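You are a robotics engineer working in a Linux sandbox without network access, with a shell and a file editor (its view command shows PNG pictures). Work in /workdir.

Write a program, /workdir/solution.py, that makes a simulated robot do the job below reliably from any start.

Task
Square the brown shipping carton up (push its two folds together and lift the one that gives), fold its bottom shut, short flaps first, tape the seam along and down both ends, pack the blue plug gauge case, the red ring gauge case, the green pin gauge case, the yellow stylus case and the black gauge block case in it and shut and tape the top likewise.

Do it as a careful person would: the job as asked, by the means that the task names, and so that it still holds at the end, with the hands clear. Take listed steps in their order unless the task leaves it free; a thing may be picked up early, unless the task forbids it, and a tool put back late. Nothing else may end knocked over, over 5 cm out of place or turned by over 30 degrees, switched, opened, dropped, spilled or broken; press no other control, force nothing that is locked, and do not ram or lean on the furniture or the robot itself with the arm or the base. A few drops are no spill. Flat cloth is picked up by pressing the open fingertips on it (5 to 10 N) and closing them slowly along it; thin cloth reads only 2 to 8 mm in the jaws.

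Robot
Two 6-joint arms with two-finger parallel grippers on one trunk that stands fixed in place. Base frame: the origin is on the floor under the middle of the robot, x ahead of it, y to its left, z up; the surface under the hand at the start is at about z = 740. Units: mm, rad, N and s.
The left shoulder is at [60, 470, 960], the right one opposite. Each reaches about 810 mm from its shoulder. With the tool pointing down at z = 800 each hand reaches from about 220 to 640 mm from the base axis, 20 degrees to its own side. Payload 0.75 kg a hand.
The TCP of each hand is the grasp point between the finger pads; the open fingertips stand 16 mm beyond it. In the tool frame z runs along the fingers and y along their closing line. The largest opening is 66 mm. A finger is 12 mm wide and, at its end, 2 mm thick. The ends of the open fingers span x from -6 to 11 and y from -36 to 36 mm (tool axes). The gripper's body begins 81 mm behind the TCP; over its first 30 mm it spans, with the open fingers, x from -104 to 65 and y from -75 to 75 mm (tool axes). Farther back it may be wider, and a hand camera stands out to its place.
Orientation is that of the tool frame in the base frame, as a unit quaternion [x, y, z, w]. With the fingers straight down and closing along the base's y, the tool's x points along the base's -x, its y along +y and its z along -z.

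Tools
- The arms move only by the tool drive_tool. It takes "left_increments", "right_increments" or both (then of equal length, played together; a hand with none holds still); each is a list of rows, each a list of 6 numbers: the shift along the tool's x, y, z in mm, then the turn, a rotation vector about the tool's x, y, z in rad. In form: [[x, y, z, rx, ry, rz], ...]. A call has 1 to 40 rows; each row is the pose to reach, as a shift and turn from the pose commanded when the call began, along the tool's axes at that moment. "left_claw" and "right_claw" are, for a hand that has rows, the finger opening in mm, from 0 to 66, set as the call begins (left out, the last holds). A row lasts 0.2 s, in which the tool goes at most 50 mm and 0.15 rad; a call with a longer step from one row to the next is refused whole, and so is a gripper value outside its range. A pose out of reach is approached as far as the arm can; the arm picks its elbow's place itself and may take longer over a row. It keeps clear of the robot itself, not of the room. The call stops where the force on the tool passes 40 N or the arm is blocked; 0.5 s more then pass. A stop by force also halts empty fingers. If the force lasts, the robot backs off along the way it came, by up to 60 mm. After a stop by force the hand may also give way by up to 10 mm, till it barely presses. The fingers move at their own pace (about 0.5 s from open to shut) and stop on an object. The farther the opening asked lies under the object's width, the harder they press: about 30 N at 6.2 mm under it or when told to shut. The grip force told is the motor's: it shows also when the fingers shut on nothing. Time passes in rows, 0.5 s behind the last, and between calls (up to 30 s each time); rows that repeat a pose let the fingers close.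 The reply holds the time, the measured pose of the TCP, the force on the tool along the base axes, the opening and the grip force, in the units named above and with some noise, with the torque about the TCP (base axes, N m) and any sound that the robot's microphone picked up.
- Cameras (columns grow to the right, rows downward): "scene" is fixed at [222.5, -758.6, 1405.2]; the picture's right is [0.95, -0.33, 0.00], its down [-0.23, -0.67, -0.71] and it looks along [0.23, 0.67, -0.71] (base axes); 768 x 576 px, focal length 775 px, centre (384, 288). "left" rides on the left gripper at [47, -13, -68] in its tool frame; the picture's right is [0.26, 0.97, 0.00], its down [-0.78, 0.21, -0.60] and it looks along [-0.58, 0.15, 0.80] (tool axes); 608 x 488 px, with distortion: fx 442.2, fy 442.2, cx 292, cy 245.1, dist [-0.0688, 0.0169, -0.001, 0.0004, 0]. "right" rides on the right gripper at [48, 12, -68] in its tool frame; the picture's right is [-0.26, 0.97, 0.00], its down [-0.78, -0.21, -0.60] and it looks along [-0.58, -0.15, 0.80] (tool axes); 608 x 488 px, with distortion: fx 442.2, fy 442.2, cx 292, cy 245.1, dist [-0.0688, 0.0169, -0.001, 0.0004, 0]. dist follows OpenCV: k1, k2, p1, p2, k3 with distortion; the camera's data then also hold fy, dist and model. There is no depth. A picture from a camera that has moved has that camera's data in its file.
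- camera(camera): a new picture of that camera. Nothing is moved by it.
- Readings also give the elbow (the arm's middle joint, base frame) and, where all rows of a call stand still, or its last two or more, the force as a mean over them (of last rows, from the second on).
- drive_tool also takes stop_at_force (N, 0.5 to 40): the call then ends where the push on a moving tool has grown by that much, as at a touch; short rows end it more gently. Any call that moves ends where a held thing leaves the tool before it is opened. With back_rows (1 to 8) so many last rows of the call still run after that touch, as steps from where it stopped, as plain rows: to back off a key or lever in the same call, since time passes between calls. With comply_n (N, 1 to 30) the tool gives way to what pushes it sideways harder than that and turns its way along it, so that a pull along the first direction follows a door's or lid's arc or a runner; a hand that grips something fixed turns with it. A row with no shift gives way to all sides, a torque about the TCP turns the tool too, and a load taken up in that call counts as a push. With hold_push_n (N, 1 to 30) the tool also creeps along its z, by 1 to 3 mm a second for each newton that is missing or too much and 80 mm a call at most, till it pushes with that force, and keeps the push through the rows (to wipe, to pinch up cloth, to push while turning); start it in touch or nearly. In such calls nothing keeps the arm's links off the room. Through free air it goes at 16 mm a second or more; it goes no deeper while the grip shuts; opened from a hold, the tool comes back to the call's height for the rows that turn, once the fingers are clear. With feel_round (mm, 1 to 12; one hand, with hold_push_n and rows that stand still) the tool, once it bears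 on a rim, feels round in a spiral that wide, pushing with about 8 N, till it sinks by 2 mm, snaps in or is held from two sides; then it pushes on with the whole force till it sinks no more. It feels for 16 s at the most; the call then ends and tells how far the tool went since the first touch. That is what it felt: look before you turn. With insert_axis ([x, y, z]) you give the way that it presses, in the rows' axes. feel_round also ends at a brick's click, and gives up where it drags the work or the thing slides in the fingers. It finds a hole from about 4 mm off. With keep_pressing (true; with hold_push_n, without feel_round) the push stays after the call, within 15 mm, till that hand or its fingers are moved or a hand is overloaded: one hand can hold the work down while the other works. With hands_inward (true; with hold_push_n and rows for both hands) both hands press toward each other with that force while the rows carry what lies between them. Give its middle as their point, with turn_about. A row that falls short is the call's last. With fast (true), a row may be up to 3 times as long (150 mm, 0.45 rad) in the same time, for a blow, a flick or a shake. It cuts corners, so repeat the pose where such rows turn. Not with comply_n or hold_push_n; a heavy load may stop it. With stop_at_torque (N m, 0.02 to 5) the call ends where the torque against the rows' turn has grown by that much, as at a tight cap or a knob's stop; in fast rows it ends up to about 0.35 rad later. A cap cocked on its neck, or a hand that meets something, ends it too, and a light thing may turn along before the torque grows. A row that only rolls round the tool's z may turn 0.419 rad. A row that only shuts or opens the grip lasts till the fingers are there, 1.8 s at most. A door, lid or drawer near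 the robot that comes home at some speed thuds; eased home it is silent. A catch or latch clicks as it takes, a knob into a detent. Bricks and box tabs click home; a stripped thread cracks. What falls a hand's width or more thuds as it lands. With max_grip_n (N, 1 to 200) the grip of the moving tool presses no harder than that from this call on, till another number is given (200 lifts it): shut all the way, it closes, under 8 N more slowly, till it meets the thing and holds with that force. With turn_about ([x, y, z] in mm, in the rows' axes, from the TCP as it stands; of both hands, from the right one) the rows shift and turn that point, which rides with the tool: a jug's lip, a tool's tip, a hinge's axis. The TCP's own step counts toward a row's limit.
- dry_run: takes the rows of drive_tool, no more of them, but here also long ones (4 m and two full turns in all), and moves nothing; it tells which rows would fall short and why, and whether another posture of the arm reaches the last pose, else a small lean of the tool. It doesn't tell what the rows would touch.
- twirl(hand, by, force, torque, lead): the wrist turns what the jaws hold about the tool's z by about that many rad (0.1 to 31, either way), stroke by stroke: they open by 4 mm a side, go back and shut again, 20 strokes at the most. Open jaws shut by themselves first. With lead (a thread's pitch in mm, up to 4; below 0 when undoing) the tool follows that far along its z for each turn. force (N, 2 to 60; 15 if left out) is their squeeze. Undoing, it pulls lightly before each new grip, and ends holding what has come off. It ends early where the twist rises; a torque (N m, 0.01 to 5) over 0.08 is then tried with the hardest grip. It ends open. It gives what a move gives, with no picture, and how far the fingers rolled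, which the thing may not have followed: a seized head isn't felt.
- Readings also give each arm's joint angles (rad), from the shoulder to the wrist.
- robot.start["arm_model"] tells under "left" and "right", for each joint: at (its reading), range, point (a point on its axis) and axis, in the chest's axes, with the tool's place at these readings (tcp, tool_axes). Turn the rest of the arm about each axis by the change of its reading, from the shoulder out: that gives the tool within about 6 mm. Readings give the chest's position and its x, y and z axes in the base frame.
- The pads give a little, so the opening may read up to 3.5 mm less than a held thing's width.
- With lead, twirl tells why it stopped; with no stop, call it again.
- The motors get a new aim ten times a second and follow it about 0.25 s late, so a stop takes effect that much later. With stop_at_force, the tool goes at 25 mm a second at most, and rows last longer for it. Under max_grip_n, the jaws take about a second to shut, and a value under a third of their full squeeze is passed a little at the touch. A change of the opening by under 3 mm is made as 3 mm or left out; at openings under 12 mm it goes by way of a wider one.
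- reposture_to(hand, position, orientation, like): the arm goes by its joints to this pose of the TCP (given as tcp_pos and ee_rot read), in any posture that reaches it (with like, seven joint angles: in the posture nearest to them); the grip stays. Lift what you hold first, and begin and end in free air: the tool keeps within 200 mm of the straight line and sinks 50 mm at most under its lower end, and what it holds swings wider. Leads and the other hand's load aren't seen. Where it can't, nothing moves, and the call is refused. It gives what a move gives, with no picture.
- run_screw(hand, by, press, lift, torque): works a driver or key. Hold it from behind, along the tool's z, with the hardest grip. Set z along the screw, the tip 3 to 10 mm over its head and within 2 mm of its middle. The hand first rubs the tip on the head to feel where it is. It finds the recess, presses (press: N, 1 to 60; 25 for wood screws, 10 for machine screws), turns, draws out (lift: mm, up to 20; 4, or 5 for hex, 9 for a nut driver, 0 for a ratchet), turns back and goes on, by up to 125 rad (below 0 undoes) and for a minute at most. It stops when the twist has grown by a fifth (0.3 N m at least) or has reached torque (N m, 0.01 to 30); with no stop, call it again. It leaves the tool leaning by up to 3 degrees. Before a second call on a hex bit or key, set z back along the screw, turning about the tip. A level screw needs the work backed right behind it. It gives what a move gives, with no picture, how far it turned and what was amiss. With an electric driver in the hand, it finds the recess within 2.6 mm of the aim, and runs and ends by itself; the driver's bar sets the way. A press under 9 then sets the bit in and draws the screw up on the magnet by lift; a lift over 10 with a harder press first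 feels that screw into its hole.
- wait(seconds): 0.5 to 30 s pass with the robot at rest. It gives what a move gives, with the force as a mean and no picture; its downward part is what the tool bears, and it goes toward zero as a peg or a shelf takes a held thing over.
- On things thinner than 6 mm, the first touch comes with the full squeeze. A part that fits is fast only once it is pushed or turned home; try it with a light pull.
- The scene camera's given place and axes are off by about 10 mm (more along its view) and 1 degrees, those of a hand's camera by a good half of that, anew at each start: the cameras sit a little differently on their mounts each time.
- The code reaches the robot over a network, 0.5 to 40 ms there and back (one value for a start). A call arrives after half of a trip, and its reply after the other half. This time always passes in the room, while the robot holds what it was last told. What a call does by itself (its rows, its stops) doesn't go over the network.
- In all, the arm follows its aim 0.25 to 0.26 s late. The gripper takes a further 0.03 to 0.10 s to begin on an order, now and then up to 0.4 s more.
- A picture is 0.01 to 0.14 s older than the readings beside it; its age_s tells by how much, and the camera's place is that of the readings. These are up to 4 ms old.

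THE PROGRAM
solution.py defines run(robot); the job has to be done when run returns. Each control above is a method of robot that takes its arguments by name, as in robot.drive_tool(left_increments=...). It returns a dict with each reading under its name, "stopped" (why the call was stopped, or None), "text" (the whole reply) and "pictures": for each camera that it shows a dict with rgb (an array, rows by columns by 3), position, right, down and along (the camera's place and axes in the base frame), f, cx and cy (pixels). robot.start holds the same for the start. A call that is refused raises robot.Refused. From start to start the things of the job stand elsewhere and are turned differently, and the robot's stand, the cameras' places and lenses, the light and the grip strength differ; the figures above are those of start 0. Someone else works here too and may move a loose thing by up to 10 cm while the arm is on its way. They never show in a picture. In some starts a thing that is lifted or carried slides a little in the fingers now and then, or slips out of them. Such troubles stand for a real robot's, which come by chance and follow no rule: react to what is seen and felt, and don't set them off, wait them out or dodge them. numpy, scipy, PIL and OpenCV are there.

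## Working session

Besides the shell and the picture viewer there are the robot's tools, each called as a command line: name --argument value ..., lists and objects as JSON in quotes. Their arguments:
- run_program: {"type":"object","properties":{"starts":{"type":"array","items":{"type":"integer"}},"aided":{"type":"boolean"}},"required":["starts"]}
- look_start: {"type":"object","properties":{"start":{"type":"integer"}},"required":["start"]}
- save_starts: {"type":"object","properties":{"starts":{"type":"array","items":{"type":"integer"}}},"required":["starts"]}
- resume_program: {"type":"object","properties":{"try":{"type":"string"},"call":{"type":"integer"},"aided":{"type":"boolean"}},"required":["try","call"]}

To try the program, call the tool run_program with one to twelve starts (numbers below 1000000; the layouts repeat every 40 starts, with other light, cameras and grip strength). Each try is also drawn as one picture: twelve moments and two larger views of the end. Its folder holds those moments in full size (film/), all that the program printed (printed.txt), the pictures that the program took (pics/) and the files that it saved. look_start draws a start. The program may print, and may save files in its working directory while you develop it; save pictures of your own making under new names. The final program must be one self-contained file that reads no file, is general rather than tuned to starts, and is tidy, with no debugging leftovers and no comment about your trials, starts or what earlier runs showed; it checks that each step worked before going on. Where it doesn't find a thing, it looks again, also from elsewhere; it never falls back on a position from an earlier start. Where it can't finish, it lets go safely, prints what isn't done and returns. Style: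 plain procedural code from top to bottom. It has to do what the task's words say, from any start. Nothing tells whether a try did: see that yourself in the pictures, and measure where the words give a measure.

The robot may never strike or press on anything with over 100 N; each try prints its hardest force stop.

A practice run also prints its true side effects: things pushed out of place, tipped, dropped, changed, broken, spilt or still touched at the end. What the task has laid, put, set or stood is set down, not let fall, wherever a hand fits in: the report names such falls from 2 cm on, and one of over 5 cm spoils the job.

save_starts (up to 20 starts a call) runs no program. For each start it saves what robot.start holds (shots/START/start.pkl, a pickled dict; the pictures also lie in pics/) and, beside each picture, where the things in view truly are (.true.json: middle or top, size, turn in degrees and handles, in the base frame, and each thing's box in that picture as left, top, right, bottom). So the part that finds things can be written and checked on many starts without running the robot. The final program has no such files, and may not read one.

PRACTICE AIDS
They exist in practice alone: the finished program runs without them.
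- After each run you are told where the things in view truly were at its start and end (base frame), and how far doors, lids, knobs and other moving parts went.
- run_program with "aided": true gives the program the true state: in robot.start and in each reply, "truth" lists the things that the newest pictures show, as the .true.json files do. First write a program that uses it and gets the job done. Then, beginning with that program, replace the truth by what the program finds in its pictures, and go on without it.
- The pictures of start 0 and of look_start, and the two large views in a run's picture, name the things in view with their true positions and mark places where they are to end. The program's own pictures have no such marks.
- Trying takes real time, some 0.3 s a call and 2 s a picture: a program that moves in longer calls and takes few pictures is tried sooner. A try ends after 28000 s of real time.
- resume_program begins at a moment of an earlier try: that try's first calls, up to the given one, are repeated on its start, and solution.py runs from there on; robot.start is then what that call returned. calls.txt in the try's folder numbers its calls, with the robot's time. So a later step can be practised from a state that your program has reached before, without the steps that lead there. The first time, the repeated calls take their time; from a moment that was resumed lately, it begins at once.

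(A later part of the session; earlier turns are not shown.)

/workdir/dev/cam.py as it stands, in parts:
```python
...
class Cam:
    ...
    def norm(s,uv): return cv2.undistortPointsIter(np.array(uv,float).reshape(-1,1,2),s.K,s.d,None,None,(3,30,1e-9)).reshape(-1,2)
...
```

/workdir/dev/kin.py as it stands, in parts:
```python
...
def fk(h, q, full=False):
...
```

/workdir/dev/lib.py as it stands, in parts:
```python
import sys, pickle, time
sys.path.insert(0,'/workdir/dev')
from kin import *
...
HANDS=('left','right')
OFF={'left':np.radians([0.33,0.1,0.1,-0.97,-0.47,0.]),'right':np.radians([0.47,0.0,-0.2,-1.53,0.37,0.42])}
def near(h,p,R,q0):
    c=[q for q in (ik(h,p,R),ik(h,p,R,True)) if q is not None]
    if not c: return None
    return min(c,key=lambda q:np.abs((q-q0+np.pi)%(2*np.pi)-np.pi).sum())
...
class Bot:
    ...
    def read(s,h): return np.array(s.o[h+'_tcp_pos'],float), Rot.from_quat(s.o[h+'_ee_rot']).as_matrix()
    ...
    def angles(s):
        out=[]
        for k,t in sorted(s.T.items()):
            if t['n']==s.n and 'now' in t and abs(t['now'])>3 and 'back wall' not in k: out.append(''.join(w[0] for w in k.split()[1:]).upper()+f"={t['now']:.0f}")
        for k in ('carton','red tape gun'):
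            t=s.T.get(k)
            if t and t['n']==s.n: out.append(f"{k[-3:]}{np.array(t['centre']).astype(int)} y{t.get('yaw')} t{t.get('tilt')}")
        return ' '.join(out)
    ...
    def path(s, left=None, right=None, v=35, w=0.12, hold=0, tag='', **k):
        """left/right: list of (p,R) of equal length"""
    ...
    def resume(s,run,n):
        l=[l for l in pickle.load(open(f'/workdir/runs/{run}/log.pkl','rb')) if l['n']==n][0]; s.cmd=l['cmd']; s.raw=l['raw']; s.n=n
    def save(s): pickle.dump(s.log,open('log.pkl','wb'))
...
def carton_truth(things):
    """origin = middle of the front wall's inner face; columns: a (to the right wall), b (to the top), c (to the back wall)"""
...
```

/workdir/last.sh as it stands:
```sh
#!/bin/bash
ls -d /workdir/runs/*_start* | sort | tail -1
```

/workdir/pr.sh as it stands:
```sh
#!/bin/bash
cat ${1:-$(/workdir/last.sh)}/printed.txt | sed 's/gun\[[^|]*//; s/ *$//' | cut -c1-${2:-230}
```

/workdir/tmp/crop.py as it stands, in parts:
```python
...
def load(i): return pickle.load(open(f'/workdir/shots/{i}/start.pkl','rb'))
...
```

run_program --starts '[38,39]'

```text
start 38: the program ran to its end; ended at 290 s after 168 calls; force stops 3, the hardest at 51 N; side effects: none; picture: runs/022_start38/film.png
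truly, at the start (base frame, mm): brown shipping carton middle [410.0, -100.0, 742.0], turned -90.0 degrees; blue plug gauge case middle [492.0, 206.0, 758.0], turned -90.0 degrees; brown shipping carton inside top [365.0, -100.0, 823.0], turned -90.0 degrees; red ring gauge case middle [512.0, 120.0, 759.0], turned -90.0 degrees; green pin gauge case middle [350.0, 120.0, 760.0], turned -90.0 degrees; yellow stylus case middle [365.0, 206.0, 757.0], turned -90.0 degrees; black gauge block case middle [430.0, 120.0, 758.0], turned -90.0 degrees; grey outgoing tray middle [430.0, 160.0, 748.0], turned -90.0 degrees; brown shipping carton left bottom flap middle [323.0, -65.0, 748.0], turned to 0.0 degrees (shut 90.0, open 0.0); brown shipping carton front bottom flap middle [319.0, -100.0, 742.0], turned to 0.0 degrees (shut 90.0, open 0.0); brown shipping carton left wall middle [410.0, -65.0, 748.0], turned to 2.0 degrees (shut 90.0, open 0.0); brown shipping carton back bottom flap middle [319.0, -260.0, 751.0], turned to 0.0 degrees (shut 90.0, open 0.0); brown shipping carton back wall middle [410.0, -260.0, 751.0], turned to 178.0 degrees (shut 90.0, open 0.0); brown shipping carton right bottom flap middle [323.0, -295.0, 745.0], turned to -0.0 degrees (shut 90.0, open 0.0); brown shipping carton left top flap middle [497.0, -65.0, 748.0], turned to 0.0 degrees (shut 90.0, open 0.0); brown shipping carton front top flap middle [501.0, -100.0, 742.0], turned to 0.0 degrees (shut 90.0, open 0.0)
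truly, at the end (base frame, mm): brown shipping carton middle [418.0, -94.0, 742.0], turned -91.0 degrees; blue plug gauge case middle [492.0, 206.0, 758.0], turned -90.0 degrees; red ring gauge case middle [512.0, 120.0, 759.0], turned -90.0 degrees; green pin gauge case middle [350.0, 120.0, 760.0], turned -90.0 degrees; yellow stylus case middle [365.0, 206.0, 757.0], turned -90.0 degrees; black gauge block case middle [430.0, 120.0, 758.0], turned -90.0 degrees; brown shipping carton front bottom flap middle [327.0, -93.0, 742.0], turned to 0.1 degrees (shut 90.0, open 0.0); brown shipping carton left bottom flap middle [331.0, -58.0, 748.0], turned to 0.0 degrees (shut 90.0, open 0.0); brown shipping carton back bottom flap middle [324.0, -253.0, 751.0], turned to 0.5 degrees (shut 90.0, open 0.0); brown shipping carton left wall middle [419.0, -59.0, 748.0], turned to 2.0 degrees (shut 90.0, open 0.0); brown shipping carton back wall middle [416.0, -254.0, 751.0], turned to 178.0 degrees (shut 90.0, open 0.0); brown shipping carton right bottom flap middle [328.0, -288.0, 744.0], turned to -0.1 degrees (shut 90.0, open 0.0); brown shipping carton right wall middle [415.0, -289.0, 745.0], turned to 2.0 degrees (shut 90.0, open 0.0); brown shipping carton front top flap middle [510.0, -96.0, 742.0], turned to 0.0 degrees (shut 90.0, open 0.0); brown shipping carton left top flap middle [506.0, -61.0, 748.0], turned to 0.0 degrees (shut 90.0, open 0.0); brown shipping carton back top flap middle [507.0, -256.0, 751.0], turned to 0.0 degrees (shut 90.0, open 0.0)
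truly, parts that move: brown shipping carton left bottom flap turns from 90 (shut) to 0 (open) degrees: 0 at the start, 0 to 0 on the way, 0 at the end; brown shipping carton front bottom flap turns from 90 (shut) to 0 (open) degrees: 0 at the start, 0 to 0.1 on the way, 0.1 at the end; brown shipping carton left wall turns from 90 (shut) to 0 (open) degrees: 2 at the start, 2 to 2 on the way, 2 at the end; brown shipping carton back bottom flap turns from 90 (shut) to 0 (open) degrees: 0 at the start, 0 to 0.6 on the way, 0.5 at the end; brown shipping carton back wall turns from 90 (shut) to 0 (open) degrees: 178 at the start, 178 to 178 on the way, 178 at the end; brown shipping carton right bottom flap turns from 90 (shut) to 0 (open) degrees: -0 at the start, -0.1 to -0 on the way, -0.1 at the end; brown shipping carton left top flap turns from 90 (shut) to 0 (open) degrees: 0 at the start, 0 to 0 on the way, 0 at the end; brown shipping carton front top flap turns from 90 (shut) to 0 (open) degrees: 0 at the start, 0 to 0 on the way, 0 at the end

start 39: the program ran to its end; ended at 292 s after 168 calls; force stops 3, the hardest at 47 N; side effects: none; picture: runs/022_start39/film.png
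truly, at the start (base frame, mm): brown shipping carton middle [410.0, -100.0, 742.0], turned -90.0 degrees; blue plug gauge case middle [492.0, 206.0, 758.0], turned -90.0 degrees; brown shipping carton inside top [365.0, -100.0, 823.0], turned -90.0 degrees; red ring gauge case middle [512.0, 120.0, 759.0], turned -90.0 degrees; green pin gauge case middle [350.0, 120.0, 760.0], turned -90.0 degrees; yellow stylus case middle [365.0, 206.0, 757.0], turned -90.0 degrees; black gauge block case middle [430.0, 120.0, 758.0], turned -90.0 degrees; grey outgoing tray middle [430.0, 160.0, 748.0], turned -90.0 degrees; brown shipping carton left bottom flap middle [323.0, -65.0, 748.0], turned to 0.0 degrees (shut 90.0, open 0.0); brown shipping carton front bottom flap middle [319.0, -100.0, 742.0], turned to 0.0 degrees (shut 90.0, open 0.0); brown shipping carton left wall middle [410.0, -65.0, 748.0], turned to 2.0 degrees (shut 90.0, open 0.0); brown shipping carton back bottom flap middle [319.0, -260.0, 751.0], turned to 0.0 degrees (shut 90.0, open 0.0); brown shipping carton back wall middle [410.0, -260.0, 751.0], turned to 178.0 degrees (shut 90.0, open 0.0); brown shipping carton left top flap middle [497.0, -65.0, 748.0], turned to 0.0 degrees (shut 90.0, open 0.0); brown shipping carton front top flap middle [501.0, -100.0, 742.0], turned to 0.0 degrees (shut 90.0, open 0.0); brown shipping carton back top flap middle [501.0, -260.0, 751.0], turned to 0.0 degrees (shut 90.0, open 0.0)
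truly, at the end (base frame, mm): brown shipping carton middle [420.0, -92.0, 742.0], turned -91.0 degrees; blue plug gauge case middle [492.0, 206.0, 758.0], turned -90.0 degrees; brown shipping carton inside top [376.0, -91.0, 823.0], turned -91.0 degrees; red ring gauge case middle [512.0, 120.0, 759.0], turned -90.0 degrees; green pin gauge case middle [350.0, 120.0, 760.0], turned -90.0 degrees; yellow stylus case middle [365.0, 206.0, 757.0], turned -90.0 degrees; black gauge block case middle [430.0, 120.0, 758.0], turned -90.0 degrees; brown shipping carton front bottom flap middle [329.0, -90.0, 742.0], turned to 0.1 degrees (shut 90.0, open 0.0); brown shipping carton back bottom flap middle [325.0, -250.0, 751.0], turned to 0.5 degrees (shut 90.0, open 0.0); brown shipping carton left bottom flap middle [334.0, -55.0, 748.0], turned to 0.0 degrees (shut 90.0, open 0.0); brown shipping carton back wall middle [416.0, -252.0, 751.0], turned to 178.0 degrees (shut 90.0, open 0.0); brown shipping carton left wall middle [421.0, -57.0, 748.0], turned to 2.0 degrees (shut 90.0, open 0.0); brown shipping carton front top flap middle [511.0, -95.0, 742.0], turned to 0.0 degrees (shut 90.0, open 0.0); brown shipping carton back top flap middle [507.0, -255.0, 751.0], turned to 0.0 degrees (shut 90.0, open 0.0); brown shipping carton left top flap middle [508.0, -59.0, 748.0], turned to 0.0 degrees (shut 90.0, open 0.0); grey outgoing tray middle [430.0, 160.0, 748.0], turned -90.0 degrees
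truly, parts that move: brown shipping carton left bottom flap turns from 90 (shut) to 0 (open) degrees: 0 at the start, 0 to 0 on the way, 0 at the end; brown shipping carton front bottom flap turns from 90 (shut) to 0 (open) degrees: 0 at the start, 0 to 0.1 on the way, 0.1 at the end; brown shipping carton left wall turns from 90 (shut) to 0 (open) degrees: 2 at the start, 2 to 2 on the way, 2 at the end; brown shipping carton back bottom flap turns from 90 (shut) to 0 (open) degrees: 0 at the start, 0 to 0.5 on the way, 0.5 at the end; brown shipping carton back wall turns from 90 (shut) to 0 (open) degrees: 178 at the start, 178 to 178 on the way, 178 at the end; brown shipping carton left top flap turns from 90 (shut) to 0 (open) degrees: 0 at the start, 0 to 0 on the way, 0 at the end; brown shipping carton front top flap turns from 90 (shut) to 0 (open) degrees: 0 at the start, 0 to 0 on the way, 0 at the end; brown shipping carton back top flap turns from 90 (shut) to 0 (open) degrees: 0 at the start, 0 to 0 on the way, 0 at the end
```

```bash
cd /workdir; cat > tmp/stiff2.py <<'E'
import sys,pickle,glob
sys.path.insert(0,'dev')
from lib import *
np.set_printoptions(precision=4)
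def jac(h,q):
    p,R,P,A=fk(h,q,True)
    return np.array([np.r_[np.cross(a,(p-o)/1000),a] for o,a in zip(P,A)]).T
def grav(h,q):
    # gravity levers: hand mass at 100 from wrist; forearm; upper arm
    p,R,P,A=fk(h,q,True); w=P[3]; e=P[2]; s=P[0]; c=w+R[:,2]*100
    G=np.zeros(6)
    for m,x,n in ((1.0,c,6),(0.8,(w+e)/2,3),(1.0,(e+s)/2,2)):
        for j in range(n): G[j]+=np.cross((x-P[j])/1000,[0,0,9.81*m])@A[j]
    return G
import cv2
img=np.full((1040,1560,3),255,np.uint8); row=0
for r in ('022_start38','022_start39'):
    L=pickle.load(open('runs/'+r+'/log.pkl','rb'))
    for h in HANDS:
        D=[];C=[]; qp=None
        for l in L[1:]:
            q=np.delete(np.array(l[h+'_joint angles']),2)
            qc=near(h,*l['raw'][h],q); qm=near(h,np.array(l[h+'_tcp_pos']),Rot.from_quat(l[h+'_ee_rot']).as_matrix(),q)
            if qp is not None and not l['stopped']:
                tau=-jac(h,q).T@np.r_[l[h+'_ft_force'],l[h+'_moment']]
                rowd=np.r_[qc-qm,tau,q-qp,grav(h,q),l['n']]
                if l['n']<141:
                    if 0.02<np.abs(q-qp).min() and np.abs(q-qp).max()<0.2: D.append(rowd)
                else: C.append(rowd)
            qp=q
        d=np.array(D); c=np.array(C); print(r,h,len(d))
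        for j in range(6):
            e=d[:,j]; s=np.sign(d[:,12+j]); g=d[:,18+j]; t=d[:,6+j]
            A=np.c_[s,s*np.abs(g),g,np.ones(len(e))]; k=np.linalg.lstsq(A,e,rcond=None)[0]; kt=np.linalg.lstsq(A,t,rcond=None)[0]
            print(' ',j,'e:',k,'res',np.std(e-A@k).round(4),'| t:',kt.round(2),np.std(t-A@kt).round(2),'| g',np.abs(g).mean().round(2))
            se=0.05; sg=max(np.abs(g).max()*1.2,0.1)
            cv2.line(img,(j*260,row*260+130),(j*260+250,row*260+130),(200,200,200));cv2.line(img,(j*260+130,row*260),(j*260+130,row*260+250),(200,200,200))
            for a,b,cc in zip(g,e,s): cv2.circle(img,(int(j*260+130+120*a/sg),int(row*260+130-120*b/se)),2,(255,0,0) if cc>0 else (0,0,255),-1)
        row+=1
cv2.imwrite('tmp/a.png',img)
E
python3 tmp/stiff2.py
```

```text
022_start38 left 96
  0 e: [ 0.0027  0.      0.     -0.0001] res 0.0023 | t: [ 0.14  0.    0.   -0.01] 0.35 | g 0.0
  1 e: [ 0.0071  0.0014  0.0028 -0.0021] res 0.0026 | t: [ 0.44 -0.    0.05  0.05] 0.52 | g 4.86
  2 e: [0.0081 0.     0.0014 0.0001] res 0.0032 | t: [ 0.88  0.09 -0.1  -0.45] 0.51 | g 3.98
  3 e: [0.0029 0.0011 0.0069 0.0003] res 0.0029 | t: [ 0.06 -0.16  0.09  0.01] 0.26 | g 0.38
  4 e: [ 0.0049 -0.0012  0.0032 -0.0007] res 0.0031 | t: [-0.04  0.33 -0.14  0.07] 0.72 | g 0.26
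  5 e: [ 0.003  -0.      0.     -0.0005] res 0.0039 | t: [ 0.01 -0.    0.   -0.  ] 0.02 | g 0.0
022_start38 right 88
  0 e: [0.0034 0.     0.     0.0003] res 0.002 | t: [ 0.11  0.    0.   -0.04] 0.41 | g 0.0
  1 e: [ 0.0087  0.0016  0.0023 -0.0053] res 0.0025 | t: [0.39 0.01 0.04 0.1 ] 0.66 | g 6.16
  2 e: [ 0.0033  0.0011  0.0003 -0.005 ] res 0.004 | t: [ 0.8   0.15 -0.06 -0.26] 0.61 | g 4.02
  3 e: [ 0.0031 -0.0004  0.0075 -0.0003] res 0.0031 | t: [ 0.05 -0.03  0.1  -0.02] 0.2 | g 0.3
  4 e: [ 0.0042  0.0017  0.0063 -0.0009] res 0.0034 | t: [-0.01  0.11  0.27  0.19] 1.0 | g 0.23
  5 e: [ 0.0039 -0.      0.      0.0005] res 0.0037 | t: [ 0.01 -0.    0.    0.  ] 0.03 | g 0.0
022_start39 left 92
  0 e: [0.0026 0.     0.     0.0002] res 0.0025 | t: [ 0.1   0.    0.   -0.03] 0.39 | g 0.0
  1 e: [ 0.0065  0.0018  0.0028 -0.0019] res 0.0022 | t: [ 0.57 -0.02  0.03 -0.03] 0.61 | g 4.78
  2 e: [ 0.008   0.0002  0.0006 -0.0037] res 0.0029 | t: [ 1.14  0.05 -0.1  -0.43] 0.55 | g 4.0
  3 e: [0.0027 0.001  0.0071 0.0001] res 0.0036 | t: [ 0.05 -0.13  0.11 -0.  ] 0.29 | g 0.39
  4 e: [ 0.0041 -0.0007  0.0041 -0.0006] res 0.003 | t: [-0.15  0.49 -0.17  0.1 ] 0.74 | g 0.27
  5 e: [ 0.0037 -0.     -0.     -0.0007] res 0.0043 | t: [ 0.01 -0.   -0.   -0.  ] 0.02 | g 0.0
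022_start39 right 89
  0 e: [ 0.0034  0.      0.     -0.    ] res 0.0018 | t: [ 0.1   0.    0.   -0.02] 0.44 | g 0.0
  1 e: [ 0.0097  0.0013  0.0029 -0.0008] res 0.0024 | t: [ 0.55 -0.03 -0.02 -0.27] 0.74 | g 6.17
  2 e: [ 0.0129 -0.0012  0.0012 -0.0023] res 0.0039 | t: [0.23 0.32 0.01 0.01] 0.6 | g 4.03
  3 e: [ 0.0033 -0.0016  0.008   0.0012] res 0.0028 | t: [ 0.06 -0.09  0.11  0.02] 0.22 | g 0.29
  4 e: [0.0046 0.0001 0.0038 0.0002] res 0.0035 | t: [-0.02  0.1   0.24  0.19] 1.02 | g 0.23
  5 e: [ 0.003   0.     -0.     -0.0005] res 0.0036 | t: [ 0.01  0.   -0.   -0.  ] 0.02 | g 0.0
```

View /workdir/tmp/a.png

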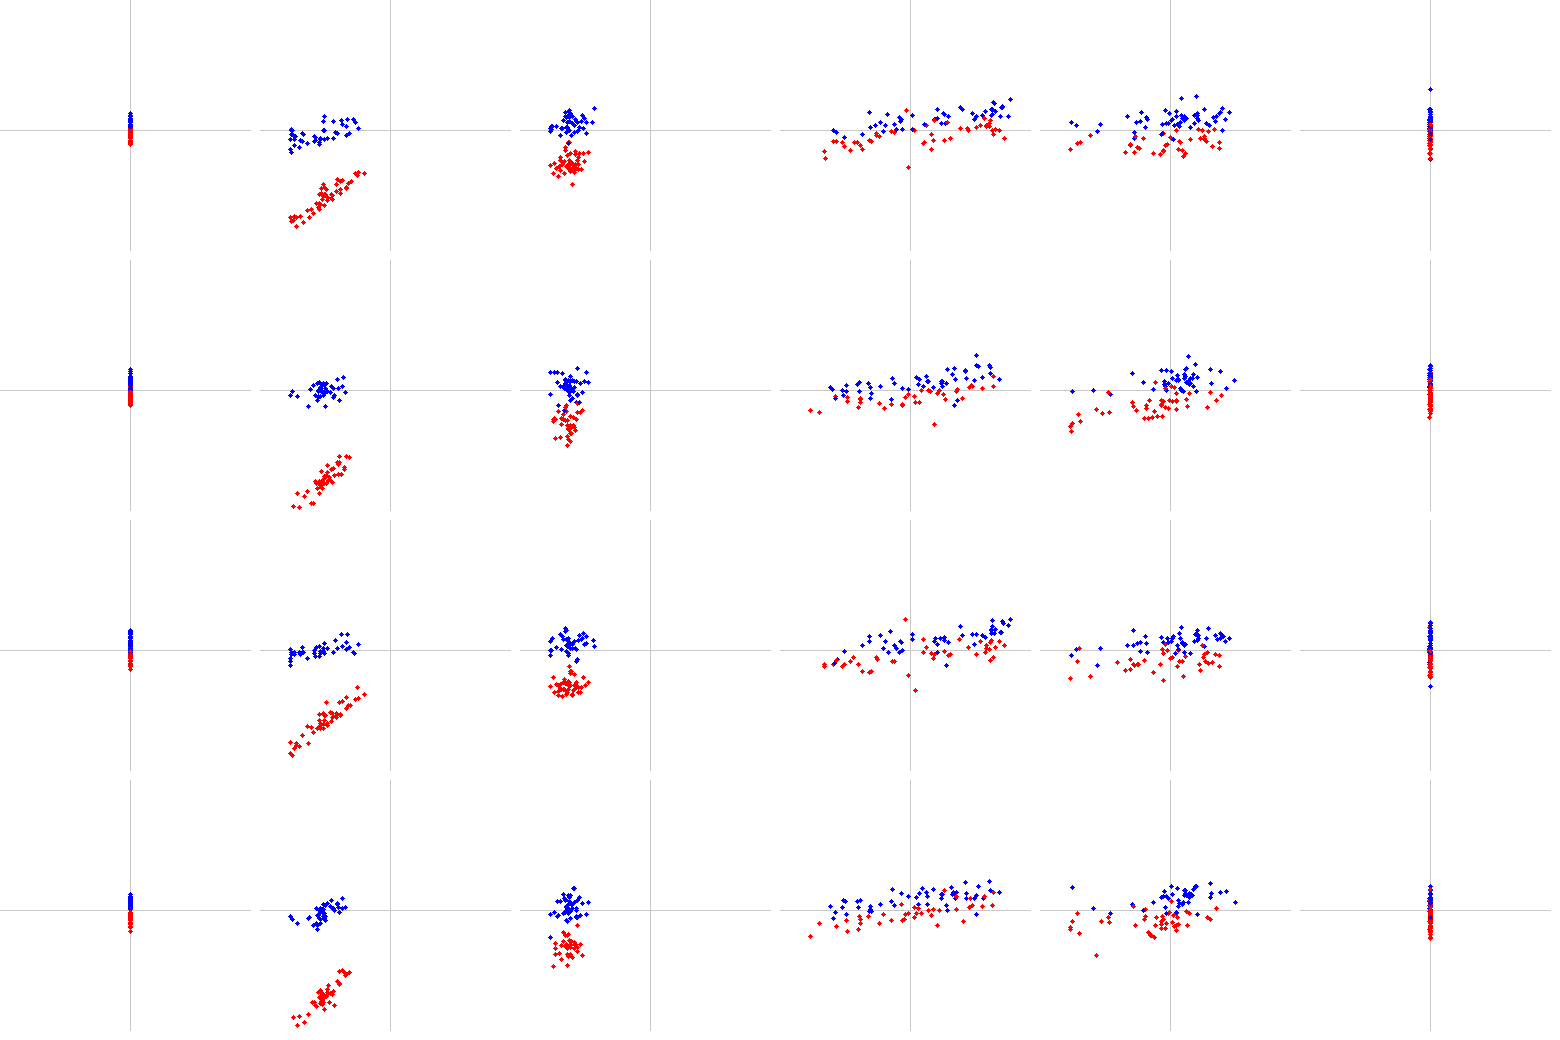

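```bash
cd /workdir; cat > tmp/stiff3.py <<'E'
import sys,pickle,glob
sys.path.insert(0,'dev')
from lib import *
np.set_printoptions(precision=4)
exec(open('tmp/stiff2.py').read().split('import cv2')[0].split("precision=4)")[1])
import cv2
img=np.full((520,1560,3),255,np.uint8); D={h:[] for h in HANDS}
for r in sorted(glob.glob('runs/0*')):
    if int(r[5:8])<13: continue
    L=pickle.load(open(r+'/log.pkl','rb'))
    for h in HANDS:
        qp=None; sg=np.zeros(6)
        for l in L[1:]:
            if h+'_joint angles' not in l or not l.get('raw'): continue
            q=np.delete(np.array(l[h+'_joint angles']),2)
            qc=near(h,*l['raw'][h],q); qm=near(h,np.array(l[h+'_tcp_pos']),Rot.from_quat(l[h+'_ee_rot']).as_matrix(),q)
            if qp is not None and not l['stopped'] and qc is not None and qm is not None and np.abs(qc-qm).max()<0.1 and np.abs(q-qp).max()>0.002:
                sg=np.where(np.abs(q-qp)>0.002,np.sign(q-qp),0)
                F=np.array(l[h+'_ft_force'])
                if np.linalg.norm(F)>11:
                    D[h].append(np.r_[qc-qm,-jac(h,q).T@np.r_[F,l[h+'_moment']],sg,grav(h,q),-jac(h,q).T@np.r_[F,0,0,0]])
            qp=q
for row,h in enumerate(HANDS):
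    d=np.array(D[h]); print(h,len(d))
    for j in range(6):
        e=d[:,j]; t=d[:,6+j]; s=d[:,12+j]; g=d[:,18+j]
        e=e-[0,0.0028,0.001,0.007,0.004,0][j]*g-[0,-0.002,-0.002,0,0,0][j]
        A=np.c_[t,s,np.ones(len(e))]; k=np.linalg.lstsq(A,e,rcond=None)[0]
        print(j,k,'K',1/k[0],'res',np.std(e-A@k))
        st=np.abs(t).max()*1.1
        cv2.line(img,(j*260,row*260+130),(j*260+250,row*260+130),(200,200,200));cv2.line(img,(j*260+130,row*260),(j*260+130,row*260+250),(200,200,200))
        cv2.putText(img,f'{st:.1f}',(j*260+5,row*260+15),0,.45,(0,0,0))
        for a,b,cc in zip(t,e,s): cv2.circle(img,(int(j*260+130+120*a/st),int(row*260+130-120*b/0.07)),2,(255,0,0) if cc>0 else (0,0,255) if cc<0 else (0,160,0),-1)
cv2.imwrite('tmp/a.png',img)
E
python3 tmp/stiff3.py
```

```text
left 75
0 [0.0056 0.001  0.0012] K 177.69074474079235 res 0.003697364555903964
1 [0.0037 0.0111 0.0274] K 272.08867930201404 res 0.008020994268800534
2 [0.0018 0.0038 0.0082] K 563.2553948551301 res 0.005227033160108149
3 [0.014  0.0045 0.0004] K 71.67868112955111 res 0.0050737841806083326
4 [ 0.0044  0.0026 -0.0036] K 228.99691840769265 res 0.005749334138905529
5 [ 0.0641  0.0027 -0.0034] K 15.608999078847209 res 0.006147931496878119
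right 86
0 [ 0.0062  0.0033 -0.0013] K 161.6166570260959 res 0.004049091581170471
1 [0.0055 0.0132 0.0137] K 181.64005167786974 res 0.009251286106042755
2 [0.0031 0.0013 0.0013] K 322.88087484695626 res 0.0037019426792427603
3 [ 0.0106  0.0016 -0.0106] K 94.09343117677024 res 0.011666105685392034
4 [ 0.0032  0.0054 -0.0029] K 314.2175858949648 res 0.00553930410892693
5 [0.0535 0.0037 0.0081] K 18.700372467094237 res 0.010461160125269467
```

View /workdir/tmp/a.png

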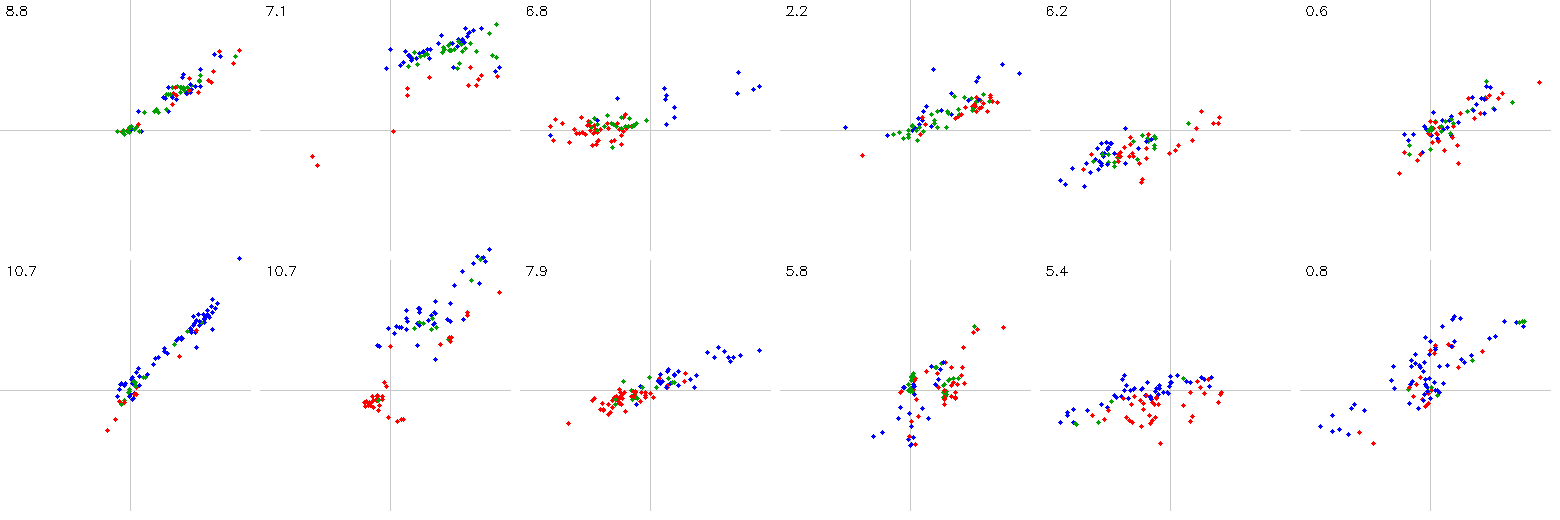

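```bash
cd /workdir
cat > dev/mo.py <<'E'
import numpy as np
from scipy.spatial.transform import Rotation

X, Y, Z = np.eye(3)
rad = np.radians
HANDS = ('left', 'right')
SIDE = {'left': -1.0, 'right': 1.0}
SHOULDER = {'left': np.array([60., 470., 960.]), 'right': np.array([60., -470., 960.])}
UPPER, FORE, WRIST = np.hypot(60, 300), 300., 199.8
BEND = np.arctan2(60, 300)
LIMITS = np.array([[-3.0, 3.0], [-1.77, 1.19], [0.3, 3.05], [-3.0, 3.0], [0.2, 2.16], [-3.0, 3.0]])
FLANGE = np.array([[0, 0, 1.], [0, 1, 0], [-1, 0, 0]])
STIFFNESS = np.array([165., 200., 330., 70., 130., 16.])
SAG = np.array([0, 0.0027, 0.0014, 0.007, 0.004, 0])
FRICTION = np.array([0.003, 0.0072, 0.0075, 0.003, 0.004, 0.003])
GEARING = np.array([0.0003, 0.0015, 0.0002, 0.0005, 0.0005, 0])
S = {}


class Trouble(Exception):
    pass


def unit(v):
    v = np.asarray(v, float)
    return v / np.linalg.norm(v)


def mat(r):
    return Rotation.from_rotvec(r).as_matrix()


def rot(axis, angle):
    x, y, z = unit(axis)
    K = np.array([[0, -z, y], [z, 0, -x], [-y, x, 0]])
    return np.eye(3) + np.sin(angle) * K + (1 - np.cos(angle)) * K @ K


def rotvec(R):
    return Rotation.from_matrix(R).as_rotvec()


def frame(z, x):
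    z = unit(z)
    x = unit(np.asarray(x, float) - np.dot(x, z) * z)
    return np.column_stack([x, np.cross(z, x), z])


def chain(hand, q):
    s = SIDE[hand]
    A = rot(Z, s * q[0])
    elbow = SHOULDER[hand] + A @ rot(Y, q[1]) @ [60., 0, 300.]
    B = A @ rot(Y, q[1] + q[2] - np.pi / 2)
    wrist = elbow + B[:, 0] * FORE
    C = B @ rot(X, s * q[3])
    D = C @ rot(Y, q[4])
    R = D @ rot(X, s * q[5]) @ FLANGE
    points = np.array([SHOULDER[hand], SHOULDER[hand], elbow, wrist, wrist, wrist])
    axes = np.array([s * Z, A[:, 1], A[:, 1], s * B[:, 0], C[:, 1], s * D[:, 0]])
    return wrist + R[:, 2] * WRIST, R, points, axes


def fk(hand, q):
    return chain(hand, q)[:2]


def ik(hand, p, R):
    s = SIDE[hand]
    w = np.asarray(p) - R[:, 2] * WRIST - SHOULDER[hand]
    d = min(np.linalg.norm(w), UPPER + FORE - 0.001)
    q1 = np.arctan2(w[1], w[0])
    q2 = np.arctan2(np.hypot(w[0], w[1]), w[2]) - np.arccos((UPPER**2 + d * d - FORE**2) / (2 * UPPER * d)) - BEND
    q3 = np.pi - np.arccos((UPPER**2 + FORE**2 - d * d) / (2 * UPPER * FORE)) + BEND
    M = (rot(Z, q1) @ rot(Y, q2 + q3 - np.pi / 2)).T @ R @ FLANGE.T
    return np.array([s * q1, q2, q3, s * np.arctan2(M[1, 0], -M[2, 0]), np.arccos(np.clip(M[0, 0], -1, 1)),
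                     s * np.arctan2(M[0, 1], M[0, 2])])


def margin(hand, p, R):
    q = ik(hand, p, R)
    return min((q - LIMITS[:, 0]).min(), (LIMITS[:, 1] - q).min())


def torques(points, axes, at, force):
    return np.sum(np.cross((at - points) / 1000, force) * axes, axis=1)


def weight_torques(hand, q):
    p, R, points, axes = chain(hand, q)
    g = torques(points, axes, points[3] + 100 * R[:, 2], 9.8 * Z)
    g[:3] += torques(points, axes, (points[2] + points[3]) / 2, 7.8 * Z)[:3]
    g[:2] += torques(points, axes, (points[0] + points[2]) / 2, 9.8 * Z)[:2]
    return g


def call(name, **arguments):
    reply = getattr(S['robot'], name)(**arguments)
    S['now'].update(reply)
    return reply


def reading(hand):
    return np.array(S['now'][hand + '_tcp_pos'], float), Rotation.from_quat(S['now'][hand + '_ee_rot']).as_matrix()


def joints(hand):
    return ik(hand, *reading(hand)) + S[hand]['offset']


def pose(hand):
    return fk(hand, joints(hand))


def goal(hand):
    return fk(hand, S[hand]['q'])


def restart(hand):
    S[hand].update(q=joints(hand), sent=reading(hand), slip=np.zeros(6), push=np.zeros(3), trim=np.zeros(6))


def command(hand, q, push):
    """The pose to send so that the soft, rubbing joints come to q while the tool pushes with this force."""
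    arm = S[hand]
    arm['slip'] = np.clip(arm['slip'] + (q - arm['q']) / 0.004, -1, 1)
    arm['q'], arm['push'] = q, push
    p, R, points, axes = chain(hand, q)
    load = torques(points, axes, p + R @ arm['tip'], push)
    if arm['load'] is not None:
        load += torques(points, axes, p + R @ arm['load'][1], arm['load'][0] * Z)
    g = weight_torques(hand, q)
    give = load / STIFFNESS + SAG * g + (FRICTION + GEARING * np.abs(g + load)) * arm['slip']
    return fk(hand, q - arm['offset'] + give + arm['trim'])


def play(tracks, **options):
    """tracks: for each hand a list of (joint angles, push), one for each row."""
    count = len(next(iter(tracks.values())))
    for first in range(0, count, 40):
        arguments = dict(options)
        for hand, track in tracks.items():
            p0, R0 = S[hand]['sent']
            rows = []
            for q, push in track[first:first + 40]:
                p, R = S[hand]['sent'] = command(hand, q, push)
                rows.append([float(v) for v in np.r_[R0.T @ (p - p0), rotvec(R0.T @ R)]])
            arguments[hand + '_increments'] = rows
        if call('drive_tool', **arguments)['stopped']:
            for hand in tracks:
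                restart(hand)
            return False
    return True


def move(left=None, right=None, speed=25., turn=0.1, hold=0, by_joints=False, **options):
    """Takes the hands through lists of (position, axes) or (position, axes, push). False if it was stopped."""
    ways = {h: [(*goal(h), S[h]['push'])] + [(np.asarray(w[0], float), w[1], np.asarray(w[2] if len(w) > 2 else (0, 0, 0), float))
                                             for w in way] for h, way in (('left', left), ('right', right)) if way}
    tracks = {h: [] for h in ways}
    for i in range(len(next(iter(ways.values()))) - 1):
        def between(h, t):
            (p0, R0, f0), (p1, R1, f1) = ways[h][i:i + 2]
            if by_joints:
                return (1 - t) * ik(h, p0, R0) + t * ik(h, p1, R1), f0 + t * (f1 - f0)
            return ik(h, p0 + t * (p1 - p0), mat(t * rotvec(R1 @ R0.T)) @ R0), f0 + t * (f1 - f0)
        need = 0
        for h in ways:
            P = [fk(h, between(h, t)[0]) for t in np.linspace(0, 1, 7)]
            need = max(need, np.linalg.norm(ways[h][i + 1][2] - ways[h][i][2]) / 6,
                       *[6 * max(np.linalg.norm(b[0] - a[0]) / speed, np.linalg.norm(rotvec(b[1] @ a[1].T)) / turn) for a, b in zip(P, P[1:])])
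        n = int(need) + 1
        for h in ways:
            tracks[h] += [between(h, (j + 1) / n) for j in range(n)]
    for h, track in tracks.items():
        Q = np.array([S[h]['q']] + [t[0] for t in track])
        if np.any(Q[1:] < LIMITS[:, 0] - 0.03) or np.any(Q[1:] > LIMITS[:, 1] + 0.02) or np.abs(np.diff(Q, axis=0)).max() > 1:
            raise Trouble(f'the {h} arm cannot go there {Q.min(0).round(2)} {Q.max(0).round(2)}')
        track += [track[-1]] * hold
    return play(tracks, **options)


def settle(*hands, within=1.5):
    for _ in range(3):
        off = [h for h in hands if np.linalg.norm(np.subtract(*[p + R @ S[h]['tip'] for p, R in (pose(h), goal(h))])) > within]
        if not off:
            return
        for h in off:
            miss = S[h]['q'] - joints(h)
            S[h]['trim'] = S[h]['trim'] + np.clip(miss, -0.02, 0.02)
        play({h: [(S[h]['q'], S[h]['push'])] for h in off})


def begin(robot):
    S.update(robot=robot, now=dict(robot.start))
    for hand in HANDS:
        S[hand] = dict(offset=np.zeros(6), tip=np.array([2., 0, 16]), load=None)
        restart(hand)
E
cat > dev/aid.py <<'E'
"""aided-experiment helpers on top of mo.py"""
import sys,pickle,copy
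sys.path.insert(0,'/workdir/dev')
import mo
from mo import *
from lib import carton_truth, OFF
np.set_printoptions(precision=1, suppress=True, linewidth=200)
LOG=[]; T={}; N=[0]
_call=mo.call
def call(name,**k):
    o=_call(name,**k); N[0]+=1
    for t in o.get('truth',[]): T[t['name'].replace('brown shipping ','')]=dict(t,n=N[0])
    LOG.append(dict(o,n=N[0],name=name,state=copy.deepcopy({k:v for k,v in S.items() if k not in('robot','now')})))
    for k in o:
        if 'out of reach' in k or 'sound' in k or 'heard' in k: print('   >>',N[0],k,o[k])
    return o
mo.call=call
def start(robot,run=None,n=None):
    begin(robot)
    for t in robot.start.get('truth',[]): T[t['name'].replace('brown shipping ','')]=dict(t,n=n or 0)
    for h in HANDS: S[h]['offset']=OFF[h].copy(); S[h]['q']=joints(h)
    if run:
        l=[l for l in pickle.load(open(f'/workdir/runs/{run}/log.pkl','rb')) if l['n']==n][0]; N[0]=n
        if 'state' in l:
            S.update(l['state'])
            if l.get('stopped'):
                for h in HANDS: restart(h)
        else:
            for h in HANDS: S[h]['sent']=l['raw'][h]
def angles():
    out=[]
    for k,t in sorted(T.items()):
        if t['n']==N[0] and 'now' in t and abs(t['now'])>3 and 'back wall' not in k and not('right wall' in k and T.get('carton left wall',{}).get('n')==N[0]): out.append(''.join(w[0] for w in k.split()[1:]).upper()+f"={t['now']:.0f}")
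    try:
        C,R,th=ct(); out.append(f"M{(C+80*R[:,2]).round().astype(int)} r{np.degrees(rotvec(R@near_axes(R).T)).round().astype(int)}")
    except Exception as e: pass
    return ' '.join(out)
def near_axes(R): return np.where(np.abs(R)>=np.abs(R).max(0),np.sign(R),0)
def ct(): return carton_truth(S['now']['truth'])
def show(tag='',hs=HANDS):
    s=f'#{N[0]} {tag}'
    for h in hs:
        (p,R),(g,G)=pose(h),goal(h); t=S[h]['tip']
        s+=f" {h[0]}{(p+R@t).round().astype(int)} e{(p+R@t-g-G@t).round().astype(int)} F{np.array(S['now'][h+'_ft_force']).round().astype(int)}"
    print(s,(S['now']['stopped'] or '')[11:70],'|',angles())
def mv(tag='',**k):
    r=move(**k); show(tag,[h for h in HANDS if k.get(h)]); return r
def pic(*cs):
    for c in cs: call('camera',camera=c)
def save(): pickle.dump(LOG,open('log.pkl','wb')); print(' '*1500)
def at(tip,R,push=(0,0,0),pt=(2,0,16)): return np.asarray(tip,float)-R@pt,R,np.asarray(push,float)
def lean(toward,deg,x): return frame(-Z*np.cos(rad(deg))-unit(toward)*np.sin(rad(deg)),x)
def look(h,eye,to,up=Z):
    Mp=np.array([47.4,12.5*SIDE[h],-67.7]); a=unit([-0.577,-0.153*SIDE[h],0.803]); d=unit([-0.776,-0.205*SIDE[h],-0.597])
    R=frame(unit(np.array(to,float)-eye),up)@frame(a,d).T
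    return np.array(eye,float)-R@Mp,R
E
cat > y.sh <<'E'
#!/bin/bash
# usage: y.sh [run n] <<E body E
( echo "import sys; sys.path.insert(0,'/workdir/dev')
from aid import *
def run(robot):
    start(robot${1:+,'$1',$2})
    try: main()
    finally: save()"; cat ) > /workdir/solution.py
E
chmod +x y.sh
./y.sh 021_start38 44 <<'E'
def main():
    mv(right=[(goal('right')[0]+[0,-60,60],goal('right')[1])])
    pic('scene')
    C,R,th=ct(); u=-R[:,0]; u[2]=0; u=unit(u); w=np.cross(u,Z); M=C+Z*80
    G=M+Z*30
    RL=lean(u+0.3*-w,55,-u)
    def hands(out,ang=0,g=G,f=0):
        T=rot(u,rad(ang)); a=rad(30*np.sin(rad(ang))**2)
        R=T@frame(u,-w); R=rot(R[:,1]*np.sign(R[:,1]@w+1e-6),-a)@R if ang else R
        return dict(left=[at(g+u*(118.5+out),RL,-f*u)],right=[at(g-u*(118.5+out),R,f*u)])
    for a in (0,45,90): print([ (ik(h,*v[0][:2]),v[0][1][:,2]) for h,v in hands(0,a).items()])
    mv(**hands(40,0,G+Z*100),by_joints=True,left_claw=0,right_claw=56)
    mv(**hands(12)); settle(*HANDS); show()
    mv(**hands(0,f=10),speed=6,hold=1)
    pic('scene')
    # carry to the left first
    G2=G+u*110
    for a,z in [(0,25),(0,45),(30,80),(60,80),(90,80),(90,25)]:
        g=G2+Z*z if z>25 or a else G+Z*z
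        mv(str(a),**hands(0,a,g,10),speed=12,turn=0.08)
    pic('scene')
    g=G2.copy(); g[2]=740+131-2
    mv(**hands(0,90,g,10),speed=6,hold=1)
    mv(**hands(25,90,g),speed=10,hold=1)
    pic('scene')
E
```

```text
(no output)
```

resume_program --try "runs/021_start38" --call 11 --aided true

```text
start 38: the program crashed; ended at 15 s after 1 calls; force stops 0; side effects: rp carton is still touched; rp carton back is still touched; rp carton left is still touched; picture: runs/023_start38/film.png
truly, at the start (base frame, mm): brown shipping carton middle [410.0, -100.0, 742.0], turned -90.0 degrees; blue plug gauge case middle [492.0, 206.0, 758.0], turned -90.0 degrees; brown shipping carton inside top [365.0, -100.0, 823.0], turned -90.0 degrees; red ring gauge case middle [512.0, 120.0, 759.0], turned -90.0 degrees; green pin gauge case middle [350.0, 120.0, 760.0], turned -90.0 degrees; yellow stylus case middle [365.0, 206.0, 757.0], turned -90.0 degrees; black gauge block case middle [430.0, 120.0, 758.0], turned -90.0 degrees; grey outgoing tray middle [430.0, 160.0, 748.0], turned -90.0 degrees; brown shipping carton left bottom flap middle [323.0, -65.0, 748.0], turned to 0.0 degrees (shut 90.0, open 0.0); brown shipping carton front bottom flap middle [319.0, -100.0, 742.0], turned to 0.0 degrees (shut 90.0, open 0.0); brown shipping carton left wall middle [410.0, -65.0, 748.0], turned to 2.0 degrees (shut 90.0, open 0.0); brown shipping carton back bottom flap middle [319.0, -260.0, 751.0], turned to 0.0 degrees (shut 90.0, open 0.0); brown shipping carton back wall middle [410.0, -260.0, 751.0], turned to 178.0 degrees (shut 90.0, open 0.0); brown shipping carton right bottom flap middle [323.0, -295.0, 745.0], turned to -0.0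 degrees (shut 90.0, open 0.0); brown shipping carton left top flap middle [497.0, -65.0, 748.0], turned to 0.0 degrees (shut 90.0, open 0.0); brown shipping carton front top flap middle [501.0, -100.0, 742.0], turned to 0.0 degrees (shut 90.0, open 0.0)
truly, at the end (base frame, mm): brown shipping carton middle [408.0, -129.0, 743.0], turned -91.0 degrees; blue plug gauge case middle [492.0, 206.0, 758.0], turned -90.0 degrees; brown shipping carton inside top [364.0, -129.0, 825.0], turned -91.0 degrees; red ring gauge case middle [512.0, 120.0, 759.0], turned -90.0 degrees; green pin gauge case middle [350.0, 120.0, 760.0], turned -90.0 degrees; yellow stylus case middle [365.0, 206.0, 757.0], turned -90.0 degrees; black gauge block case middle [430.0, 120.0, 758.0], turned -90.0 degrees; brown shipping carton left wall middle [409.0, -77.0, 795.0], turned to 37.3 degrees (shut 90.0, open 0.0); brown shipping carton right wall middle [406.0, -309.0, 790.0], turned to 37.3 degrees (shut 90.0, open 0.0); brown shipping carton left top flap middle [497.0, -78.0, 796.0], turned to -0.9 degrees (shut 90.0, open 0.0); brown shipping carton back wall middle [406.0, -257.0, 843.0], turned to 142.7 degrees (shut 90.0, open 0.0); brown shipping carton right top flap middle [493.0, -310.0, 791.0], turned to 1.1 degrees (shut 90.0, open 0.0); brown shipping carton right bottom flap middle [318.0, -308.0, 790.0], turned to 0.4 degrees (shut 90.0, open 0.0); brown shipping carton left bottom flap middle [322.0, -76.0, 795.0], turned to 0.0 degrees (shut 90.0, open 0.0); red tape gun middle [434.0, -471.0, 769.0], turned 0.0 degrees; brown shipping carton front top flap middle [500.0, -130.0, 744.0], turned to 1.2 degrees (shut 90.0, open 0.0)
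truly, parts that move: brown shipping carton left bottom flap turns from 90 (shut) to 0 (open) degrees: 0 at the start, 0 to 0 on the way, 0 at the end; brown shipping carton front bottom flap turns from 90 (shut) to 0 (open) degrees: 0 at the start, 0 to 0 on the way, 0 at the end; brown shipping carton left wall turns from 90 (shut) to 0 (open) degrees: 2 at the start, 2 to 37.3 on the way, 37.3 at the end; brown shipping carton back bottom flap turns from 90 (shut) to 0 (open) degrees: 0 at the start, 0 to 0 on the way, 0 at the end; brown shipping carton back wall turns from 90 (shut) to 0 (open) degrees: 178 at the start, 142.7 to 178 on the way, 142.7 at the end; brown shipping carton right bottom flap turns from 90 (shut) to 0 (open) degrees: -0 at the start, -0 to 0.4 on the way, 0.4 at the end; brown shipping carton left top flap turns from 90 (shut) to 0 (open) degrees: 0 at the start, -0.9 to 0 on the way, -0.9 at the end; brown shipping carton front top flap turns from 90 (shut) to 0 (open) degrees: 0 at the start, 0 to 1.2 on the way, 1.2 at the end
                                                                                                                                                                                                                                                                                                                                                                                                                                                                                                                                                                                                                                                                                                                                                                                                                                                                                                                                                                                                                                                                                                                                                                                                                                                                                                       
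Traceback (most recent call last):
  File "solution.py", line 5, in run
    try: main()
         ~~~~^^
  File "solution.py", line 8, in main
    mv(right=[(goal('right')[0]+[0,-60,60],goal('right')[1])])
    ~~^^^^^^^^^^^^^^^^^^^^^^^^^^^^^^^^^^^^^^^^^^^^^^^^^^^^^^^^
  File "/workdir/dev/aid.py", line 47, in mv
    r=move(**k); show(tag,[h for h in HANDS if k.get(h)]); return r
  File "/workdir/dev/mo.py", line 179, in move
    return play(tracks, **options)
  File "/workdir/dev/mo.py", line 148, in play
    if call('drive_tool', **arguments)['stopped']:
       ~~~~^^^^^^^^^^^^^^^^^^^^^^^^^^^
  File "/workdir/dev/aid.py", line 11, in call
    o=_call(name,**k); N[0]+=1
  File "/workdir/dev/mo.py", line 97, in call
    reply = getattr(S['robot'], name)(**arguments)
Refused: row 1 steps farther than a row can; nothing moved
```

```bash
cd /workdir; ./pr.sh; sed -n 1,60p runs/021_start38/calls.txt | cut -c1-100
```

```text
Traceback (most recent call last):
  File "solution.py", line 5, in run
    try: main()
         ~~~~^^
  File "solution.py", line 8, in main
    mv(right=[(goal('right')[0]+[0,-60,60],goal('right')[1])])
    ~~^^^^^^^^^^^^^^^^^^^^^^^^^^^^^^^^^^^^^^^^^^^^^^^^^^^^^^^^
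  File "/workdir/dev/aid.py", line 47, in mv
    r=move(**k); show(tag,[h for h in HANDS if k.get(h)]); return r
  File "/workdir/dev/mo.py", line 179, in move
    return play(tracks, **options)
  File "/workdir/dev/mo.py", line 148, in play
    if call('drive_tool', **arguments)['stopped']:
       ~~~~^^^^^^^^^^^^^^^^^^^^^^^^^^^
  File "/workdir/dev/aid.py", line 11, in call
    o=_call(name,**k); N[0]+=1
  File "/workdir/dev/mo.py", line 97, in call
    reply = getattr(S['robot'], name)(**arguments)
Refused: row 1 steps farther than a row can; nothing moved
1 3.4 s drive_tool
2 3.4 s camera
3 3.4 s camera
4 5.1 s drive_tool
5 7.1 s drive_tool
6 8.8 s drive_tool
7 9.9 s drive_tool
8 11.0 s drive_tool
9 11.0 s camera
10 12.8 s drive_tool
11 14.5 s drive_tool
12 16.4 s drive_tool
13 17.6 s drive_tool
14 18.8 s drive_tool
15 19.9 s drive_tool
16 19.9 s camera
17 21.4 s drive_tool
18 23.0 s drive_tool
19 24.5 s drive_tool
20 25.6 s drive_tool
21 27.3 s drive_tool
22 29.1 s drive_tool
23 30.2 s drive_tool
24 30.2 s camera
25 31.3 s drive_tool
26 33.0 s drive_tool
27 34.8 s drive_tool
28 36.5 s drive_tool
29 37.6 s drive_tool
30 38.5 s drive_tool
31 38.5 s camera
32 38.5 s camera
33 38.6 s camera
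34 38.6 s camera
35 39.9 s drive_tool
36 41.9 s drive_tool
37 43.8 s drive_tool
38 45.7 s drive_tool
39 47.6 s drive_tool
40 48.9 s drive_tool
41 50.3 s drive_tool
42 52.2 s drive_tool
43 54.1 s drive_tool
44 55.0 s drive_tool
45 55.0 s camera
46 59.6 s drive_tool
47 60.9 s drive_tool
48 62.6 s drive_tool
49 62.6 s camera
50 64.3 s drive_tool
51 66.3 s drive_tool
52 68.3 s drive_tool
53 70.2 s drive_tool
54 71.3 s drive_tool
55 71.3 s camera
56 73.1 s drive_tool
57 74.6 s drive_tool
58 74.6 s camera
```

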